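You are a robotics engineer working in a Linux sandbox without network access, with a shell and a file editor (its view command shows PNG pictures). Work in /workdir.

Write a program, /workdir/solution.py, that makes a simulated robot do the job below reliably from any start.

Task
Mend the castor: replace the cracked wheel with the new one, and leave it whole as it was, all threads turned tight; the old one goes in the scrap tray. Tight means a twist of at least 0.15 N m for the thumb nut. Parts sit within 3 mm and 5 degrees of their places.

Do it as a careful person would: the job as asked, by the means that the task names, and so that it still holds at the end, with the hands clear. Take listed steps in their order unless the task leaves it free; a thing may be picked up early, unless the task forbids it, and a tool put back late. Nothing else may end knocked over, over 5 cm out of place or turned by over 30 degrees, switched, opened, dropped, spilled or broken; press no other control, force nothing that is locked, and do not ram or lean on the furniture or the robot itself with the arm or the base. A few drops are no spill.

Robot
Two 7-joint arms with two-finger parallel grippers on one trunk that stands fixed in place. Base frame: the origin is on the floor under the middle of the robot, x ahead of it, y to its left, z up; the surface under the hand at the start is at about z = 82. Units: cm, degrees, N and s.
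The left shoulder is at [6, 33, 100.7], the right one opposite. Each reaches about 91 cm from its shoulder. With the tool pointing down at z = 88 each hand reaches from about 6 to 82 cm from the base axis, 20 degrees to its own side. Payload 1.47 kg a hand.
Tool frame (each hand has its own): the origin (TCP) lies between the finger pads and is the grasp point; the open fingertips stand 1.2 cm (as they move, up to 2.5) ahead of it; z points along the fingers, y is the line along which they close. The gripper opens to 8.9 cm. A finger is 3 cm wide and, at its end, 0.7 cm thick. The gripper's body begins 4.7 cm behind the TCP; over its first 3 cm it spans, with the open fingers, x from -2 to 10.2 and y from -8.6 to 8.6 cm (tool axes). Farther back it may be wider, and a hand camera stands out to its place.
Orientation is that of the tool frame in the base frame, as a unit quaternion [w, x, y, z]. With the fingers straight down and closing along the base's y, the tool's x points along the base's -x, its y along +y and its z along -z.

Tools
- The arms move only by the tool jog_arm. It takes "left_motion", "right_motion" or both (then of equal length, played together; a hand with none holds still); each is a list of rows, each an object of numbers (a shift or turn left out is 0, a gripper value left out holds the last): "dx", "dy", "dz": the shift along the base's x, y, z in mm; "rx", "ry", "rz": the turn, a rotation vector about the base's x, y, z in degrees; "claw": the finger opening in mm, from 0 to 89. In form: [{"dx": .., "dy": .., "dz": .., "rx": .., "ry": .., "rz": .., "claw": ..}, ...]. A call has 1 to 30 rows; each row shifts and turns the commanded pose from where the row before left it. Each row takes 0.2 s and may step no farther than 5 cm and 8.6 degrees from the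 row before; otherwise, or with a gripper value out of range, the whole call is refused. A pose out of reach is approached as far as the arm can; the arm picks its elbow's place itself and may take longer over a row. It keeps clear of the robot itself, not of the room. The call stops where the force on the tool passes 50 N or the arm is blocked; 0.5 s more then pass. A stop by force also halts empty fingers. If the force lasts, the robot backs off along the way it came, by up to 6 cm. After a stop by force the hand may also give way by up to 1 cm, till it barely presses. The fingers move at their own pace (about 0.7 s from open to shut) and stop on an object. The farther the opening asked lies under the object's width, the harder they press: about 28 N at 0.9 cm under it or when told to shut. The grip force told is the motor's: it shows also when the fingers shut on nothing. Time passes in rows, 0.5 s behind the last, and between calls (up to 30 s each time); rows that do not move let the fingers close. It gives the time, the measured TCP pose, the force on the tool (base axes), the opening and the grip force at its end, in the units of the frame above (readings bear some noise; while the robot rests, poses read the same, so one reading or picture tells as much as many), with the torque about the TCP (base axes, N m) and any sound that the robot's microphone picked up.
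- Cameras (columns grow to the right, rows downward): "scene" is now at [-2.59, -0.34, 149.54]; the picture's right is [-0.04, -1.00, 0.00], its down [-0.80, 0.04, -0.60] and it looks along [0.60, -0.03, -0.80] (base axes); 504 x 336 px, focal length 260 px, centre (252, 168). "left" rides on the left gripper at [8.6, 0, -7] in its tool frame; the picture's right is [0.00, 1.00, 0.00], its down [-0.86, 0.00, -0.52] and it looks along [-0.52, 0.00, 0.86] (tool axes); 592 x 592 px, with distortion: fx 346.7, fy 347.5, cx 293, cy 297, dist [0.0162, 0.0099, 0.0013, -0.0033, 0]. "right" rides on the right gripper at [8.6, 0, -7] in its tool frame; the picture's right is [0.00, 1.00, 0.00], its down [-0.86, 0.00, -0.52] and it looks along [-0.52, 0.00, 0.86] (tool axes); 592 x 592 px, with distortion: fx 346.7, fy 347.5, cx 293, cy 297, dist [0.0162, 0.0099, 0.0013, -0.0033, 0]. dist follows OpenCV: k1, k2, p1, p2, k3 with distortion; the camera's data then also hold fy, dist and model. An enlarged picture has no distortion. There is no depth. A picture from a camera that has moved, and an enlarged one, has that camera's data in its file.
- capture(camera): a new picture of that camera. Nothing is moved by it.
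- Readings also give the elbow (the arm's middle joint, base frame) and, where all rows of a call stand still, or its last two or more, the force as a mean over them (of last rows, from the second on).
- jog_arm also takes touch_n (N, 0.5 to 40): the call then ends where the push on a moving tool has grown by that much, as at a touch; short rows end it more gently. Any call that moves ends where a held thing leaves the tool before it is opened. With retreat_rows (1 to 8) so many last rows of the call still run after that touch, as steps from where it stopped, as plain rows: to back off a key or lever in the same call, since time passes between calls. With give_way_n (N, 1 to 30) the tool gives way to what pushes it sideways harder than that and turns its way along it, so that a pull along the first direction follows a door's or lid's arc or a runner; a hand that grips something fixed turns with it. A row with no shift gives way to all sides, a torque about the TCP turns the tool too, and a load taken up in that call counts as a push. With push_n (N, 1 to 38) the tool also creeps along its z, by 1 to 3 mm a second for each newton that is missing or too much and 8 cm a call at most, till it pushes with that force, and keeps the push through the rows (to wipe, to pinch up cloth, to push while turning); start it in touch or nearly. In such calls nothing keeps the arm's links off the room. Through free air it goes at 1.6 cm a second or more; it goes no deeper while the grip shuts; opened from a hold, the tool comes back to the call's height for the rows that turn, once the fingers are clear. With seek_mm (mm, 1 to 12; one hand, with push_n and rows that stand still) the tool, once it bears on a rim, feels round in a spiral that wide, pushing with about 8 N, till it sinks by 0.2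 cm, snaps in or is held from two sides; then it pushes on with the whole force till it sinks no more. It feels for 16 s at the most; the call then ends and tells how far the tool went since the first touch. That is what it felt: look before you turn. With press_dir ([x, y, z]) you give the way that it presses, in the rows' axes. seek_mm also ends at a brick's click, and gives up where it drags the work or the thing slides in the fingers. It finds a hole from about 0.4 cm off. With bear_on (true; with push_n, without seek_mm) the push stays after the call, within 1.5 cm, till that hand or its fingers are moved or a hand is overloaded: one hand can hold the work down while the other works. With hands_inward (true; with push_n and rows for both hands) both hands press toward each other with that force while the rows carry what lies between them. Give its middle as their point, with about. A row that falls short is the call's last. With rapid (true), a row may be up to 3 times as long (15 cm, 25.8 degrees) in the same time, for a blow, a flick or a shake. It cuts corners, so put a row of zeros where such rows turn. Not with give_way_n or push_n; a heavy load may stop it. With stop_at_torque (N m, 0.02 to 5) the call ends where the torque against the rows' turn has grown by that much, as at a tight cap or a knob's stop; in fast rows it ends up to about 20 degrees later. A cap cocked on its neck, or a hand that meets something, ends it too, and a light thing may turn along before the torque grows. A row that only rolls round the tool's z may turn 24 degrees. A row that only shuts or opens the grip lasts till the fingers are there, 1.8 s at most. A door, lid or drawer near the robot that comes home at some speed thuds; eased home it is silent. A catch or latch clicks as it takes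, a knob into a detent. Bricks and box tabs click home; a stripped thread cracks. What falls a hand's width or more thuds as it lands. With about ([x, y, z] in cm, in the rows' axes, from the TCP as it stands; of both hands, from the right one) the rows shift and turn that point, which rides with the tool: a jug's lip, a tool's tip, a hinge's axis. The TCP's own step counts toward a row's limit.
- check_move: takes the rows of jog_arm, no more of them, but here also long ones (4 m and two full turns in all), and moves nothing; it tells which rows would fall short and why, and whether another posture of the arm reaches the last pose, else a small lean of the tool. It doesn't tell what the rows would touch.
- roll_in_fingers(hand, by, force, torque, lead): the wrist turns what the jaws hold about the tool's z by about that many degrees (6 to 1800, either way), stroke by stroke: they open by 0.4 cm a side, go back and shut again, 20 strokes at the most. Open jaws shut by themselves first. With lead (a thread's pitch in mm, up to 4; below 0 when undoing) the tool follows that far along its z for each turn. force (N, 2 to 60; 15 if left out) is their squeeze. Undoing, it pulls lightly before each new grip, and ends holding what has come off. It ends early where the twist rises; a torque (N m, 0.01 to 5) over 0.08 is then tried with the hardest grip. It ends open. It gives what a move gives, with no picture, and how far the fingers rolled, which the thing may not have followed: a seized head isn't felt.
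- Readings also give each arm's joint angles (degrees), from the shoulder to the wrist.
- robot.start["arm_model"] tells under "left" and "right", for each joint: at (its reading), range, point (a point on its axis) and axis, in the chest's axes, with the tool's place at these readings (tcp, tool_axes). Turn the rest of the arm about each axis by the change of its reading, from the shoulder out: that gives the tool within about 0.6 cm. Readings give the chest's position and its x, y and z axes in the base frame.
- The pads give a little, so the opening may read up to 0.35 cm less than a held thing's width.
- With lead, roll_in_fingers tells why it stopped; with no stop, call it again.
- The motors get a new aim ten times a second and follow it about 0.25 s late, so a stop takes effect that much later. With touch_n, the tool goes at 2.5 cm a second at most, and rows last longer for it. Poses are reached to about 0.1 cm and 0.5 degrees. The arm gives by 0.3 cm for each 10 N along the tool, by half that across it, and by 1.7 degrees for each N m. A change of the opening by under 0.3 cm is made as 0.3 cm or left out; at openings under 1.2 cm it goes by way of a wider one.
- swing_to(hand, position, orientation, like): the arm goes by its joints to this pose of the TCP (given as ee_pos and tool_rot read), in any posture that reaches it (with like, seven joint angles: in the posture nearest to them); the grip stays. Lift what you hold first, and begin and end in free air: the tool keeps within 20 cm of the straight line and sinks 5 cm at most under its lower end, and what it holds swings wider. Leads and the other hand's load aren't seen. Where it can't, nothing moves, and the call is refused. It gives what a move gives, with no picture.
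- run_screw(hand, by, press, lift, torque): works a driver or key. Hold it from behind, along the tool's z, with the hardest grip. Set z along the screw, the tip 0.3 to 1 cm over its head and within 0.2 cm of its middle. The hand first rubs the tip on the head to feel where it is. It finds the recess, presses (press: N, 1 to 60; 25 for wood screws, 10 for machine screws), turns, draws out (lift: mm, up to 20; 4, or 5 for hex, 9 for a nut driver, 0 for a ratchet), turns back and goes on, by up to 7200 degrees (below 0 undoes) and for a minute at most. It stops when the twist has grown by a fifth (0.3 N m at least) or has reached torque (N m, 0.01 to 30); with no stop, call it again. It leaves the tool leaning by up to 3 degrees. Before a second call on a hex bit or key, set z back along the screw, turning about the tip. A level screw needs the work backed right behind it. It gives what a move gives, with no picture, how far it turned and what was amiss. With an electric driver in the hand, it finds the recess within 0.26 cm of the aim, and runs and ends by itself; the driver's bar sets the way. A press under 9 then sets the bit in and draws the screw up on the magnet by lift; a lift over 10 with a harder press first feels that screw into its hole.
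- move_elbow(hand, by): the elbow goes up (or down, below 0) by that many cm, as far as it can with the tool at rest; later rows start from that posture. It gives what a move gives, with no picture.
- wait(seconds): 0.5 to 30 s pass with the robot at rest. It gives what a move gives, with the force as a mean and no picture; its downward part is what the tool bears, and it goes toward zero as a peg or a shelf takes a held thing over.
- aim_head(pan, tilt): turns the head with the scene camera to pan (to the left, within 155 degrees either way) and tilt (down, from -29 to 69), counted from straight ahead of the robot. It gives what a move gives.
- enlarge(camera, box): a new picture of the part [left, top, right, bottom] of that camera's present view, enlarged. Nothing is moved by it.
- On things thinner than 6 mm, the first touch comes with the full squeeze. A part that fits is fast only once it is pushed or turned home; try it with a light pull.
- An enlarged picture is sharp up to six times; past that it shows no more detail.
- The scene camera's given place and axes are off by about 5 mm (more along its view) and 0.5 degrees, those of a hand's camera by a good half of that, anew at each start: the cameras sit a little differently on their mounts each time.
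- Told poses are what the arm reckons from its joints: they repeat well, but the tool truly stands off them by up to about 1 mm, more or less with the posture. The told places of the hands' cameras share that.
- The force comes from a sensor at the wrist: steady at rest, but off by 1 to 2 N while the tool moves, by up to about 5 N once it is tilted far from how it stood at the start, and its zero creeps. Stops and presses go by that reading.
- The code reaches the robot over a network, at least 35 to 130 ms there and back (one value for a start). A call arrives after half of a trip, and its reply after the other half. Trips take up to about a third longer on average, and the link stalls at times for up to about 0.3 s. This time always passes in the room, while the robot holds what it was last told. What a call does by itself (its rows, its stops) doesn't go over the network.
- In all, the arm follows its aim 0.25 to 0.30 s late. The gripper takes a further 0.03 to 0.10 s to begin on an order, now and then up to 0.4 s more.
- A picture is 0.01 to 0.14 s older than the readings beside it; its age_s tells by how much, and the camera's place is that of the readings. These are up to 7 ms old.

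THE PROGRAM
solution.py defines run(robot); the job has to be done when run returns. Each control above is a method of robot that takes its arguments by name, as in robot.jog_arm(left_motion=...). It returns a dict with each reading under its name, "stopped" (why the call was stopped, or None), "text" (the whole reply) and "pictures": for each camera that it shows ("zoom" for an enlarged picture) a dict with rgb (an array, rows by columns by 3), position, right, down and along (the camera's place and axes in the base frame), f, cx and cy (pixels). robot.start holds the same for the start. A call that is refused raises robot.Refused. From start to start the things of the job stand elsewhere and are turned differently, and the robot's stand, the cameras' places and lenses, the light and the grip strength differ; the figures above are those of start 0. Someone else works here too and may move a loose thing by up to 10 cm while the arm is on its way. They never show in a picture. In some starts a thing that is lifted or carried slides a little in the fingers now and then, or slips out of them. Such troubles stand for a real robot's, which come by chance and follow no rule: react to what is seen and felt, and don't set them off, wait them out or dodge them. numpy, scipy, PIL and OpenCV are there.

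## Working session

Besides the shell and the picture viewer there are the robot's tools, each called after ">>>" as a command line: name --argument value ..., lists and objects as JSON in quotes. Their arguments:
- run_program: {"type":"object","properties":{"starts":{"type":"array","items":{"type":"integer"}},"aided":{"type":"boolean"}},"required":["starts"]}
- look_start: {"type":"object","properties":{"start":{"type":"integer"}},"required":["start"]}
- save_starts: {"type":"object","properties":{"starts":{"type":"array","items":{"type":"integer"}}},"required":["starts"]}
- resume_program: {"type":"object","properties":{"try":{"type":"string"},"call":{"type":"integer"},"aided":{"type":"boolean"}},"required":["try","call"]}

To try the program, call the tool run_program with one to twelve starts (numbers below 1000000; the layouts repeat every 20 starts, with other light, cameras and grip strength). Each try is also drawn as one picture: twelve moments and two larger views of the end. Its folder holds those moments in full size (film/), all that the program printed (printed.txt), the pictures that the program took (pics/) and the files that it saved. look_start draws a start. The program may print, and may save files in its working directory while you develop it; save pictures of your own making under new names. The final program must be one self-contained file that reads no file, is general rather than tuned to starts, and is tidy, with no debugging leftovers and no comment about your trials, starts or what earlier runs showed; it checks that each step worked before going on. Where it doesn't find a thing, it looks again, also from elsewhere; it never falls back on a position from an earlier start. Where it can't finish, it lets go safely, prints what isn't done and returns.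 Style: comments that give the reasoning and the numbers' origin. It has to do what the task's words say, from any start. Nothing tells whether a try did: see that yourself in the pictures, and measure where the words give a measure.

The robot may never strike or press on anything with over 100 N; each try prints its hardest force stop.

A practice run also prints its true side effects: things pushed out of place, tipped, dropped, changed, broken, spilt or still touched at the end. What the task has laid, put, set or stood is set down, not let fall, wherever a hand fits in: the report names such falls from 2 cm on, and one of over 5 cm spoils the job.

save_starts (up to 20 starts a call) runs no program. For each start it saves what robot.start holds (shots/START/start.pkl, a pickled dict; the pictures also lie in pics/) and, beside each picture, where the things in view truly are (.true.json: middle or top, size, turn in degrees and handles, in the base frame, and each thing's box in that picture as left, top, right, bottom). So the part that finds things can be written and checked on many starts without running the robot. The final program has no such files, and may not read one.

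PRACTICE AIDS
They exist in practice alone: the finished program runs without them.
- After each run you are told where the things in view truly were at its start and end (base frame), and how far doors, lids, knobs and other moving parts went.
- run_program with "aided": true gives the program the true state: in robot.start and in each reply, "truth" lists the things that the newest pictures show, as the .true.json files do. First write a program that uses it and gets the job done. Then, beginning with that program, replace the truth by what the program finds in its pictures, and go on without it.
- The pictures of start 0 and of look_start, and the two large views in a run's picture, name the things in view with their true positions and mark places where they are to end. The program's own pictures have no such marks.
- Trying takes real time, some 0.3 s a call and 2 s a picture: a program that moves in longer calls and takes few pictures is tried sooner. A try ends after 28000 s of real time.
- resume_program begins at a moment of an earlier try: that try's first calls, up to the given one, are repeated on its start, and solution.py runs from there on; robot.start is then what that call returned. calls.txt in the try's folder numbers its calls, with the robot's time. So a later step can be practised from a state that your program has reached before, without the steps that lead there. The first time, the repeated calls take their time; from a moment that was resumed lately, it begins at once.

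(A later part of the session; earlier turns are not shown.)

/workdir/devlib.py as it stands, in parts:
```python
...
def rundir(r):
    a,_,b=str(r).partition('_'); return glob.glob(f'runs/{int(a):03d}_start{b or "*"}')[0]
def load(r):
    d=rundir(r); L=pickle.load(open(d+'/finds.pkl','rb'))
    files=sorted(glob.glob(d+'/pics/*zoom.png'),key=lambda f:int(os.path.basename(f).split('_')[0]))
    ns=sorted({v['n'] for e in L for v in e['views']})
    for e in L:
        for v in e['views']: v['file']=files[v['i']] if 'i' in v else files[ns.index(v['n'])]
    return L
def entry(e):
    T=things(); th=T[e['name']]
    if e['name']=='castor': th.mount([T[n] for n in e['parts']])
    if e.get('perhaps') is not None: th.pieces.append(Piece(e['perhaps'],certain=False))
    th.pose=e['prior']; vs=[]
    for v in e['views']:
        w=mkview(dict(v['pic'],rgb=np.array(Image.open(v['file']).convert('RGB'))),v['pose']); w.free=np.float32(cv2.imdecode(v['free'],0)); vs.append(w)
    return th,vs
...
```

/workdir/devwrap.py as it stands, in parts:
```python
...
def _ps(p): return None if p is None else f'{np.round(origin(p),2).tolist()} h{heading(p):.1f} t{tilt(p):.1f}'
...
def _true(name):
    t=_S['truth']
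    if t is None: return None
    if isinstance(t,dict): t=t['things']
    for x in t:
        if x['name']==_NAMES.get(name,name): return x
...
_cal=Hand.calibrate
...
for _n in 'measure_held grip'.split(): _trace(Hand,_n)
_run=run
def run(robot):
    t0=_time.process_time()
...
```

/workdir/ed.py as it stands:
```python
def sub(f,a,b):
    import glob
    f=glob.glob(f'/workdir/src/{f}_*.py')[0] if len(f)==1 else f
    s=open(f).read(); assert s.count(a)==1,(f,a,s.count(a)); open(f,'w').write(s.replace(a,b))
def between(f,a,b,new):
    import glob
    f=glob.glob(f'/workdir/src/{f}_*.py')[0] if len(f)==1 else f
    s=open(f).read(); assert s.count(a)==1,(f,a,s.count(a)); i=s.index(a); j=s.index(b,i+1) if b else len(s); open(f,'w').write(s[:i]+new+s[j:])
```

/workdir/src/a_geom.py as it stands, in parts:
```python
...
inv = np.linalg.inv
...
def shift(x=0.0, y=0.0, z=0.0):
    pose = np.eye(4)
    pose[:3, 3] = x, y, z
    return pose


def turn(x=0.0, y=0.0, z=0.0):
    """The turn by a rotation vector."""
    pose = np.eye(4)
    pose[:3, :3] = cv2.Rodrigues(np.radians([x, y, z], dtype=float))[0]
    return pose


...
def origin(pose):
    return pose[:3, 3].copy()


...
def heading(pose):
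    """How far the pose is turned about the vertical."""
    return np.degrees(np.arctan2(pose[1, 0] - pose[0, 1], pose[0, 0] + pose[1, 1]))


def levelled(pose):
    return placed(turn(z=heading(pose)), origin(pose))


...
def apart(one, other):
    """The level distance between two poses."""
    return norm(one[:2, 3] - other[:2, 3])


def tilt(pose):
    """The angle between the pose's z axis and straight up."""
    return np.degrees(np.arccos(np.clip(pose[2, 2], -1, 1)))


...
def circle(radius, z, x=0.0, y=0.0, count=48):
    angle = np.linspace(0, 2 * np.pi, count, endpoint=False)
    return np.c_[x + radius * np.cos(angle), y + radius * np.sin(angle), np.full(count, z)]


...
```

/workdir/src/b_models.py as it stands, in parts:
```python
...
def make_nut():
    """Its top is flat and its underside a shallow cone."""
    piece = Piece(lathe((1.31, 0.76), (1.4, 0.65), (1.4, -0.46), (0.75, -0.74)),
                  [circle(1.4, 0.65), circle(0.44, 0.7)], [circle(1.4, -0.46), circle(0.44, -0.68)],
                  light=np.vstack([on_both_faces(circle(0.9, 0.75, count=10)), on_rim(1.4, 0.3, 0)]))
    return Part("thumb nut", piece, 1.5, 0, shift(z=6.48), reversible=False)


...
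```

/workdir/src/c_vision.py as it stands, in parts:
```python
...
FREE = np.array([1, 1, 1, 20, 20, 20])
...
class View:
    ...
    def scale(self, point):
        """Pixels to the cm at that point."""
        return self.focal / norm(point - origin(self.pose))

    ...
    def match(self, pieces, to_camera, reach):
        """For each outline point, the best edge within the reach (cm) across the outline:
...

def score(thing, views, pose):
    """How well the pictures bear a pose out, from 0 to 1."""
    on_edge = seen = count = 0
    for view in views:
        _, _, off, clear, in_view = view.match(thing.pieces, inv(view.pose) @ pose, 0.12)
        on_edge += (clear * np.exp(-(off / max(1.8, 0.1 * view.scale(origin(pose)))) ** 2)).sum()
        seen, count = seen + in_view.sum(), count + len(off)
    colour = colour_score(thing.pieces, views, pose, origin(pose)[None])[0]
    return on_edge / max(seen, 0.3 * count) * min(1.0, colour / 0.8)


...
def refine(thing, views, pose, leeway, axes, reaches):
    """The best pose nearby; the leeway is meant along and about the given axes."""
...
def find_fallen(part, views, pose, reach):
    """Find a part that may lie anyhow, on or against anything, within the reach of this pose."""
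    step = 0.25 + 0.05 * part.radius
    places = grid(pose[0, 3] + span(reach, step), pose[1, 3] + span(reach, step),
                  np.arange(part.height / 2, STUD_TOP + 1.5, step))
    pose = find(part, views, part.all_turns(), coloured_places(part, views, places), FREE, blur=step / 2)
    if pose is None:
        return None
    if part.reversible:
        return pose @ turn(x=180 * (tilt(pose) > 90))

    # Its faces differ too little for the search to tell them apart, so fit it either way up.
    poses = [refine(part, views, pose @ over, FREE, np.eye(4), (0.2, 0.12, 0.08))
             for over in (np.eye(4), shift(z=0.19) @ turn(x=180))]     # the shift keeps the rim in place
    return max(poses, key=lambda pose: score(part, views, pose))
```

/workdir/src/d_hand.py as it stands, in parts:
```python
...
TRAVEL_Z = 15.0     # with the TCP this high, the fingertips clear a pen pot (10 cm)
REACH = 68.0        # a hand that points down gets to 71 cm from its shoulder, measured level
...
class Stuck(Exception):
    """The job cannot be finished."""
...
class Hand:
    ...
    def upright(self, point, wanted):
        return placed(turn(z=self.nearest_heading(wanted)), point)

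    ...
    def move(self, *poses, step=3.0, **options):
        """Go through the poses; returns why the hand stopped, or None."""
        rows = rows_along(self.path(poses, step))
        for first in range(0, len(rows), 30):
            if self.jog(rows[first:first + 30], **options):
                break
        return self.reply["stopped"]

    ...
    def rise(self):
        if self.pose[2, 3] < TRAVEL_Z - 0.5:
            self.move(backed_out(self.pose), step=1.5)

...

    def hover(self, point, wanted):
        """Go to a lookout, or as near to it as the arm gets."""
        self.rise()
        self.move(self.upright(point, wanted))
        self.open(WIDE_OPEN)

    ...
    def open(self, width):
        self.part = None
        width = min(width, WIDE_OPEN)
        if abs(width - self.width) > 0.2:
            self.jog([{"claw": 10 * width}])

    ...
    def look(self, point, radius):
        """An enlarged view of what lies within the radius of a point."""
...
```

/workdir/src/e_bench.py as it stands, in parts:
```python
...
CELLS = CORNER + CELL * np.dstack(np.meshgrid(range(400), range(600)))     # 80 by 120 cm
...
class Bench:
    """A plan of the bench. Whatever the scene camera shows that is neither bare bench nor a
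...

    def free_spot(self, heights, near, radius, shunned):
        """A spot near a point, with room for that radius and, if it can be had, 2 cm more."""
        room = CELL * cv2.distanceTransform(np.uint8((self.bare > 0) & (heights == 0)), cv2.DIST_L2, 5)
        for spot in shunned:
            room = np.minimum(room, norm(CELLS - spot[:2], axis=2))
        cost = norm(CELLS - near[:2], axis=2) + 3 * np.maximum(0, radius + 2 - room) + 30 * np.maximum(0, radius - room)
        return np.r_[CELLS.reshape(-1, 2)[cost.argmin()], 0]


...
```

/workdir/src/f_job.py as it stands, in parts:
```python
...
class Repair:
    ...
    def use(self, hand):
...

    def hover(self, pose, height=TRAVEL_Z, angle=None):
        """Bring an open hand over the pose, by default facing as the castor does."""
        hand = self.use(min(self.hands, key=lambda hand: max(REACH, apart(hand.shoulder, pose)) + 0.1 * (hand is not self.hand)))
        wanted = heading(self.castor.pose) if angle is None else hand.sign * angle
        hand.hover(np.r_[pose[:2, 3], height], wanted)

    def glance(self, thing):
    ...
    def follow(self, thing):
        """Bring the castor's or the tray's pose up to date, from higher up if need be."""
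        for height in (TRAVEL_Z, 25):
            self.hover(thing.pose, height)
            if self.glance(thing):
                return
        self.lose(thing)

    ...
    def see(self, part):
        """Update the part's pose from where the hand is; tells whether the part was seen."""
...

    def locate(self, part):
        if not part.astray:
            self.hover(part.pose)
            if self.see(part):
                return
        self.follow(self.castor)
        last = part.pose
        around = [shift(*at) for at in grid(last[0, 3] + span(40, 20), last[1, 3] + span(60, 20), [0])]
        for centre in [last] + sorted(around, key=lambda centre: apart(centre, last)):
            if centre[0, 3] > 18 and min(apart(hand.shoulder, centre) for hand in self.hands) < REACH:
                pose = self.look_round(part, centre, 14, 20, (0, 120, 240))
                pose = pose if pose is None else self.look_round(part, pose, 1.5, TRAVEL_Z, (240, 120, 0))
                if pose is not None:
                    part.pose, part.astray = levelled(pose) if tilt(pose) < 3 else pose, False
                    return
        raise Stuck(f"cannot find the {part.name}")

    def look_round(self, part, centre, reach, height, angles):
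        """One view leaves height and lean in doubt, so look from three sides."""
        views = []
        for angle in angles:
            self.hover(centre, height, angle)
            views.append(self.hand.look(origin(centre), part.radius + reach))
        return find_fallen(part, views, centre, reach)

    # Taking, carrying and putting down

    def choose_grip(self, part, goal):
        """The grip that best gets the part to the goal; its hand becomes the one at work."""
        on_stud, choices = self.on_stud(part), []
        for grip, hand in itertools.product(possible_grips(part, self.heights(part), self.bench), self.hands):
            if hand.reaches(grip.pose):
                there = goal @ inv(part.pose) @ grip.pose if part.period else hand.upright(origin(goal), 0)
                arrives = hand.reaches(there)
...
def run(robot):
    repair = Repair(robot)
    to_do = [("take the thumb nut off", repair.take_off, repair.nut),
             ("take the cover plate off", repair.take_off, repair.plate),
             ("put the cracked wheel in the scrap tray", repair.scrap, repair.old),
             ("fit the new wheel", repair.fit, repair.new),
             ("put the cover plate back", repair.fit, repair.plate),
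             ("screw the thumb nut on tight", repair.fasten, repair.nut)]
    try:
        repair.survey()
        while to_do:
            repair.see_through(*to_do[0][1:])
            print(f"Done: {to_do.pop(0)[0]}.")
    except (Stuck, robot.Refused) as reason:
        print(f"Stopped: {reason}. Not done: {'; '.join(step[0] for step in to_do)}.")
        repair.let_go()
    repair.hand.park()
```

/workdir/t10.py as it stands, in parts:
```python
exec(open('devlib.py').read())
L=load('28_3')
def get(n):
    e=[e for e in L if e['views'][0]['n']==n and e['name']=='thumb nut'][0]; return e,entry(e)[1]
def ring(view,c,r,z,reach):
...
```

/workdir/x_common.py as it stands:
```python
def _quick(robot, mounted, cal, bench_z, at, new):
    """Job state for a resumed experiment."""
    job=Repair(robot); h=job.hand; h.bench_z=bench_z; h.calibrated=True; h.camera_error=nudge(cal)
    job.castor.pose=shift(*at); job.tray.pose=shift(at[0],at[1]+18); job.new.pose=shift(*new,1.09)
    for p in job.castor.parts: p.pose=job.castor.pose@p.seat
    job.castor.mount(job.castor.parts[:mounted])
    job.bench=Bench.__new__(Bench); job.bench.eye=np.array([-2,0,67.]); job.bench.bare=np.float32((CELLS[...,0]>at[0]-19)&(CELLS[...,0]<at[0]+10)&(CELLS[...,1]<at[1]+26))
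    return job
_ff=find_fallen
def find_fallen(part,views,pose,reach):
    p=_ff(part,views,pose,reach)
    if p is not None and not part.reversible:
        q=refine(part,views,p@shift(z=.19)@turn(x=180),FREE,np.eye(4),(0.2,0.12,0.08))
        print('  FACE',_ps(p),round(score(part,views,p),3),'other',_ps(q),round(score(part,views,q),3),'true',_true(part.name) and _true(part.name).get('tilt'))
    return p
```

View /workdir/pics/a.png

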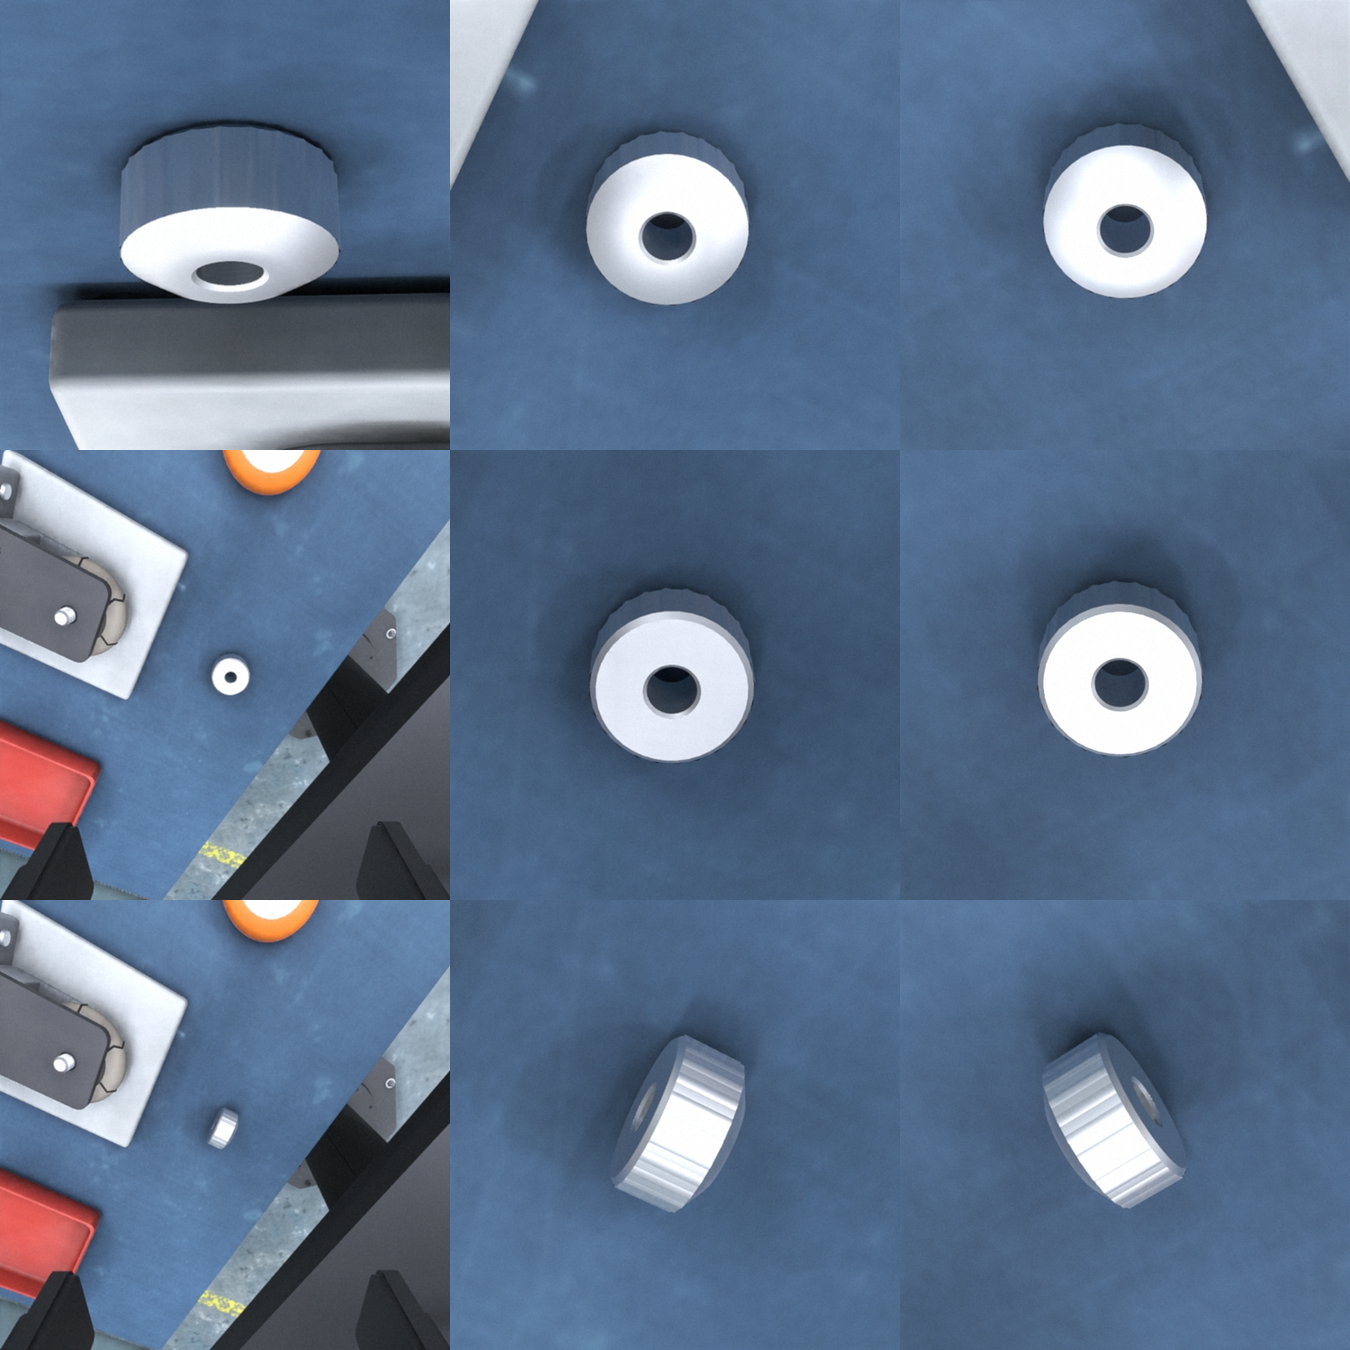

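```bash
cd /workdir && python3 - <<'E'
s=open('devlib.py').read()
s=s.replace("def load(r):","def load(r,skip=0):").replace("files[v['i']] if","files[v['i']+skip] if")
open('devlib.py','w').write(s)
s=open('t10.py').read()
s=s.replace("load('28_3')","load('28_3',1)")
open('t10.py','w').write(s)
E
python3 t10.py
```

```text
flip 5 0.0 [0.75 0.01] [array([ 0.018, -0.012,  1.408]), array([ 0.006, -0.013,  0.436])] rise 0.234
flip 9 0.0 [1.26 0.01] [array([ 0.005, -0.035,  1.407]), array([-0.006, -0.035,  0.431])] rise 0.241
flip 13 0.0 [2.32 0.02] [array([0.013, 0.021, 1.406]), array([0.011, 0.024, 0.419])] rise 0.249
flip 17 0.0 [-0.21  0.37] [array([-0.015, -0.014,  1.403]), array([-0.011, -0.029,  0.439])] rise 0.215
flip 17 0.0 [-0.21 -0.36] [array([ 0.004, -0.002,  1.408]), array([0.009, 0.006, 0.435])] rise 0.227
flip 17 0.0 [ 0.43 -0.  ] [array([0.007, 0.005, 1.407]), array([0.002, 0.006, 0.432])] rise 0.238
flip 0 xy [ 39.641 -11.071] z 1.206
flip 1 xy [ 39.641 -11.072] z 1.451
up 79 0.0 [0.74 0.01] [array([-0.055, -0.01 ,  1.398]), array([-0.049, -0.012,  0.437])] rise 0.038
up 83 0.0 [1.25 0.01] [array([-1.000e-03, -7.000e-03,  1.407e+00]), array([ 0.01 , -0.008,  0.432])] rise 0.039
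up 87 0.0 [2.36 0.02] [array([0.002, 0.04 , 1.417]), array([0.03 , 0.038, 0.419])] rise 0.042
up 72 0.0 [-0.22  0.37] [array([-0.002, -0.052,  1.369]), array([-0.012, -0.032,  0.451])] rise 0.082
up 72 0.0 [-0.21 -0.37] [array([0.043, 0.048, 1.377]), array([0.02 , 0.043, 0.44 ])] rise 0.067
up 72 0.0 [ 0.43 -0.  ] [array([-0.056, -0.003,  1.383]), array([-0.026,  0.007,  0.432])] rise 0.1
up 0 xy [37.096 -8.302] z 1.409
up 1 xy [37.092 -8.299] z 1.455
```

```bash
cd /workdir && cat > t11.py <<'E'
exec(open('devlib.py').read())
def fine(thing,views,pose,tol):
    a=b=0
    for view in views:
        _,_,off,clear,inv_=view.match(thing.pieces,inv(view.pose)@pose,1.2*tol if tol>.05 else .06)
        a+=(clear*np.exp(-(off/max(1.0,tol*view.scale(origin(pose))))**2)).sum(); b+=inv_.sum()
    return a/b
def variant(k):
    n=make_nut(); p=n.pieces[0]
    p.lines=[circle(1.4,.66),circle(.435,.70)]; p.lines_below=[circle(1.405,-.455),circle(.435,-.70)]
    if k==1: p.lines=[circle(1.4,.66),circle(1.31,.75),circle(.435,.70)]
    if k==2: p.lines=[circle(1.36,.70),circle(.435,.70)]
    return n
for r,skip in (('28_3',1),('27_3',1),('26_3',1),('25_3',1),('24_3',1),('23_3',0),('19_3',0),('19_2',0),('19_4',0),('19_5',0),('19_6',0),('18_0',0),('18_1',0)):
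    try:
        n_files=len(glob.glob(rundir(r)+'/pics/*zoom.png')); L=load(r,skip)
    except Exception as ex: print(r,repr(ex)); continue
    for e in L:
        if e['name']!='thumb nut' or e['kind']!='free' or e['pose'] is None: continue
        th,vs=entry(e); out=[]
        for k in (0,1,2):
            th=variant(k)
            P=[refine(th,vs,e['pose']@o,FREE,np.eye(4),(0.2,0.12,0.08,0.05)) for o in (np.eye(4),shift(z=.19)@turn(x=180))]
            out.append(' '.join(f"{fine(th,vs,P[0],t)-fine(th,vs,P[1],t):+.3f}" for t in (.1,.04,.025))+f' z{P[0][2,3]:.2f}/{P[1][2,3]:.2f}')
        print(r,e['views'][0]['n'],f"sc{vs[0].scale(origin(P[0])):.0f} t{tilt(P[0]):.0f} true",e['true'] and e['true'].get('tilt'),f"s{score(th,vs,P[0]):.2f}",' | '.join(out))
E
python3 t11.py
```

```text
28_3 17 sc73 t3 true 180 s0.87 -0.023 -0.073 -0.090 z0.56/0.75 | -0.153 -0.261 -0.268 z0.56/0.75 | -0.099 -0.239 -0.276 z0.58/0.75
28_3 39 sc17 t89 true 90 s0.67 +0.027 +0.066 +0.066 z1.31/1.25 | +0.064 +0.082 +0.082 z1.33/1.31 | +0.020 +0.038 +0.038 z1.33/1.32
28_3 45 sc75 t91 true 90 s0.79 +0.027 +0.059 +0.084 z1.27/1.27 | +0.051 +0.125 +0.139 z1.26/1.27 | +0.042 +0.078 +0.058 z1.18/1.22
28_3 66 sc17 t0 true 0 s0.83 +0.027 +0.046 +0.046 z0.72/0.90 | -0.027 -0.066 -0.066 z0.73/0.90 | +0.027 +0.050 +0.050 z0.73/0.90
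28_3 72 sc74 t3 true 0 s0.92 +0.019 +0.063 +0.076 z0.64/0.82 | -0.019 +0.064 +0.087 z0.67/0.82 | -0.009 -0.032 -0.033 z0.65/0.82
23_3 43 sc14 t92 true 90 s0.75 +0.045 +0.034 +0.034 z1.35/1.37 | +0.044 +0.043 +0.043 z1.30/1.37 | +0.115 +0.110 +0.110 z1.31/1.37
23_3 49 sc76 t89 true 90 s0.81 +0.112 +0.160 +0.141 z1.26/1.28 | +0.105 +0.190 +0.173 z1.26/1.23 | +0.072 +0.090 +0.065 z1.28/1.27
23_3 70 sc17 t1 true 0 s0.82 +0.027 +0.039 +0.039 z0.66/0.83 | -0.016 -0.056 -0.056 z0.67/0.83 | +0.034 +0.053 +0.053 z0.67/0.83
23_3 76 sc74 t3 true 0 s0.90 +0.026 +0.061 +0.066 z0.63/0.82 | -0.002 +0.030 +0.020 z0.65/0.82 | -0.004 -0.014 -0.009 z0.64/0.82
```

```bash
cd /workdir && cat ed.py && python3 - <<'E'
exec(open('ed.py').read())
sub('c','''def score(thing, views, pose):
    """How well the pictures bear a pose out, from 0 to 1."""''','''def score(thing, views, pose, tolerance=0.1):
    """How well the pictures bear a pose out, from 0 to 1; edges count within the tolerance (cm)."""''')
sub('c',"max(1.8, 0.1 * view.scale(origin(pose)))","max(1.8, tolerance * view.scale(origin(pose)))")
sub('c',"return max(poses, key=lambda pose: score(part, views, pose))","return max(poses, key=lambda pose: score(part, views, pose, tolerance=0.05))")
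sub('b',"[circle(1.4, 0.65), circle(0.44, 0.7)], [circle(1.4, -0.46), circle(0.44, -0.68)],","[circle(1.4, 0.65), circle(0.44, 0.7)], [circle(1.4, -0.46), circle(0.44, -0.7)],")
sub('d','''    def hover(self, point, wanted):
        """Go to a lookout, or as near to it as the arm gets."""
        self.rise()
        self.move(self.upright(point, wanted))''','''    def hover(self, point, wanted, back=0.0):
        """Go to a lookout, or as near to it as the arm gets. Standing back makes the view more slanting."""
        self.rise()
        self.move(self.upright(point, wanted) @ shift(-back))''')
sub('f','''    def hover(self, pose, height=TRAVEL_Z, angle=None):
        """Bring an open hand over the pose, by default facing as the castor does."""
        hand = self.use(min(self.hands, key=lambda hand: max(REACH, apart(hand.shoulder, pose)) + 0.1 * (hand is not self.hand)))
        wanted = heading(self.castor.pose) if angle is None else hand.sign * angle
        hand.hover(np.r_[pose[:2, 3], height], wanted)
''','''    def hover(self, pose, height=TRAVEL_Z, angle=None, back=0.0):
        """Bring an open hand over the pose, by default facing as the castor does."""
        hand = self.use(min(self.hands, key=lambda hand: (max(REACH, apart(hand.shoulder, pose)),
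                                                          hand is not self.hand)))
        wanted = heading(self.castor.pose) if angle is None else hand.sign * angle
        hand.hover(np.r_[pose[:2, 3], height], wanted, back)
''')
between('f','    def locate(self, part):','    # Taking, carrying and putting down','''    def locate(self, part):
        """Bring the part's pose up to date: where it was, else round about, else all over the bench."""
        if not part.astray:
            self.hover(part.pose)
            if self.see(part):
                return
        self.follow(self.castor)
        last = part.pose
        patches = [patch for patch in self.bench.patches()
                   if min(apart(hand.shoulder, patch) for hand in self.hands) < REACH]
        for centre in [last] + sorted(patches, key=lambda patch: apart(patch, last)):
            pose = self.look_round(part, centre, reach=14, height=20, angles=(0, 120, 240))
            if pose is not None:
                pose = self.look_round(part, pose, reach=1.5, height=TRAVEL_Z, angles=(240, 120, 0), back=5)
            if pose is not None:
                part.pose, part.astray = levelled(pose) if tilt(pose) < 3 else pose, False
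                return
        raise Stuck(f"cannot find the {part.name}")

    def look_round(self, part, centre, reach, height, angles, back=0.0):
        """One view leaves height and lean in doubt, so look from three sides."""
        views = []
        for angle in angles:
            self.hover(centre, height, angle, back)
            views.append(self.hand.look(origin(centre), part.radius + reach))
        return find_fallen(part, views, centre, reach)

''')
sub('e','''    def free_spot(self, heights, near, radius, shunned):''','''    def patches(self):
        """The middles of those squares of 20 cm that show some bench."""
        size = (4, 6)
        shares = cv2.resize(self.bare, size, interpolation=cv2.INTER_AREA)
        return [shift(*middle) for middle in cv2.resize(CELLS, size, interpolation=cv2.INTER_AREA)[shares > 0.1]]

    def free_spot(self, heights, near, radius, shunned):''')
sub('f','''             ("screw the thumb nut on tight", repair.fasten, repair.nut)]''','''             ("screw the thumb nut on tight", repair.fasten, repair.nut),
             ("see that the cracked wheel is still in the tray", repair.scrap, repair.old)]''')
E
sed -n '/def locate/,/Taking, carrying/p' src/f_job.py | tail -8; grep -n "_c(s,castor)" -A4 devwrap.py
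```

```text
def sub(f,a,b):
    import glob
    f=glob.glob(f'/workdir/src/{f}_*.py')[0] if len(f)==1 else f
    s=open(f).read(); assert s.count(a)==1,(f,a,s.count(a)); open(f,'w').write(s.replace(a,b))
def between(f,a,b,new):
    import glob
    f=glob.glob(f'/workdir/src/{f}_*.py')[0] if len(f)==1 else f
    s=open(f).read(); assert s.count(a)==1,(f,a,s.count(a)); i=s.index(a); j=s.index(b,i+1) if b else len(s); open(f,'w').write(s[:i]+new+s[j:])
        """One view leaves height and lean in doubt, so look from three sides."""
        views = []
        for angle in angles:
            self.hover(centre, height, angle, back)
            views.append(self.hand.look(origin(centre), part.radius + reach))
        return find_fallen(part, views, centre, reach)

    # Taking, carrying and putting down
53:def _c(s,castor):
54-    _cal(s,castor); x=_true('castor')
55-    print('  CAL',s.side,'bench',round(s.bench_z,3),origin(s.camera_error).round(2),turn_vector(s.camera_error).round(2),_ps(castor.pose),x and (x['centre'],x['yaw']))
56-Hand.calibrate=_c
57-_B=Bench.__init__
```

```bash
cd /workdir && python3 - <<'E'
exec(open('ed.py').read())
s=open('devwrap.py').read()
if 'ok=_cal' not in s:
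    sub('devwrap.py',"    _cal(s,castor); x=_true('castor')","    ok=_cal(s,castor); x=_true('castor')")
    sub('devwrap.py',"x and (x['centre'],x['yaw']))\n","x and (x['centre'],x['yaw']))\n    return ok\n")
    sub('devwrap.py',"_run=run\n","""_ff=find_fallen
def find_fallen(part,views,pose,reach):
    p=_ff(part,views,pose,reach)
    if p is not None and not part.reversible:
        q=refine(part,views,p@shift(z=.19)@turn(x=180),FREE,np.eye(4),(0.2,0.12,0.08))
        print('  FACE',_ps(p),round(score(part,views,p,.05),3),'other',_ps(q),round(score(part,views,q,.05),3),'true',_true(part.name) and _true(part.name).get('tilt'))
    return p
_run=run
""")
    s=open('x_common.py').read(); open('x_common.py','w').write(s[:s.index('_ff=')])
E
grep -c "def patches" src/e_bench.py; grep -c "still in the tray" src/f_job.py; grep -c "tolerance=0.05" src/c_vision.py
python3 - <<'E'
exec(open('devlib.py').read())
b=Bench.__new__(Bench); b.bare=np.float32((CELLS[...,0]>28)&(CELLS[...,0]<75)&(abs(CELLS[...,1])<45))
print([origin(p)[:2].round().tolist() for p in b.patches()])
E
./build.sh dev
```

```text
1
1
1
[[40.0, -50.0], [60.0, -50.0], [40.0, -30.0], [60.0, -30.0], [80.0, -30.0], [40.0, -10.0], [60.0, -10.0], [80.0, -10.0], [40.0, 10.0], [60.0, 10.0], [80.0, 10.0], [40.0, 30.0], [60.0, 30.0], [80.0, 30.0], [40.0, 50.0], [60.0, 50.0]]
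1431 solution.py
```

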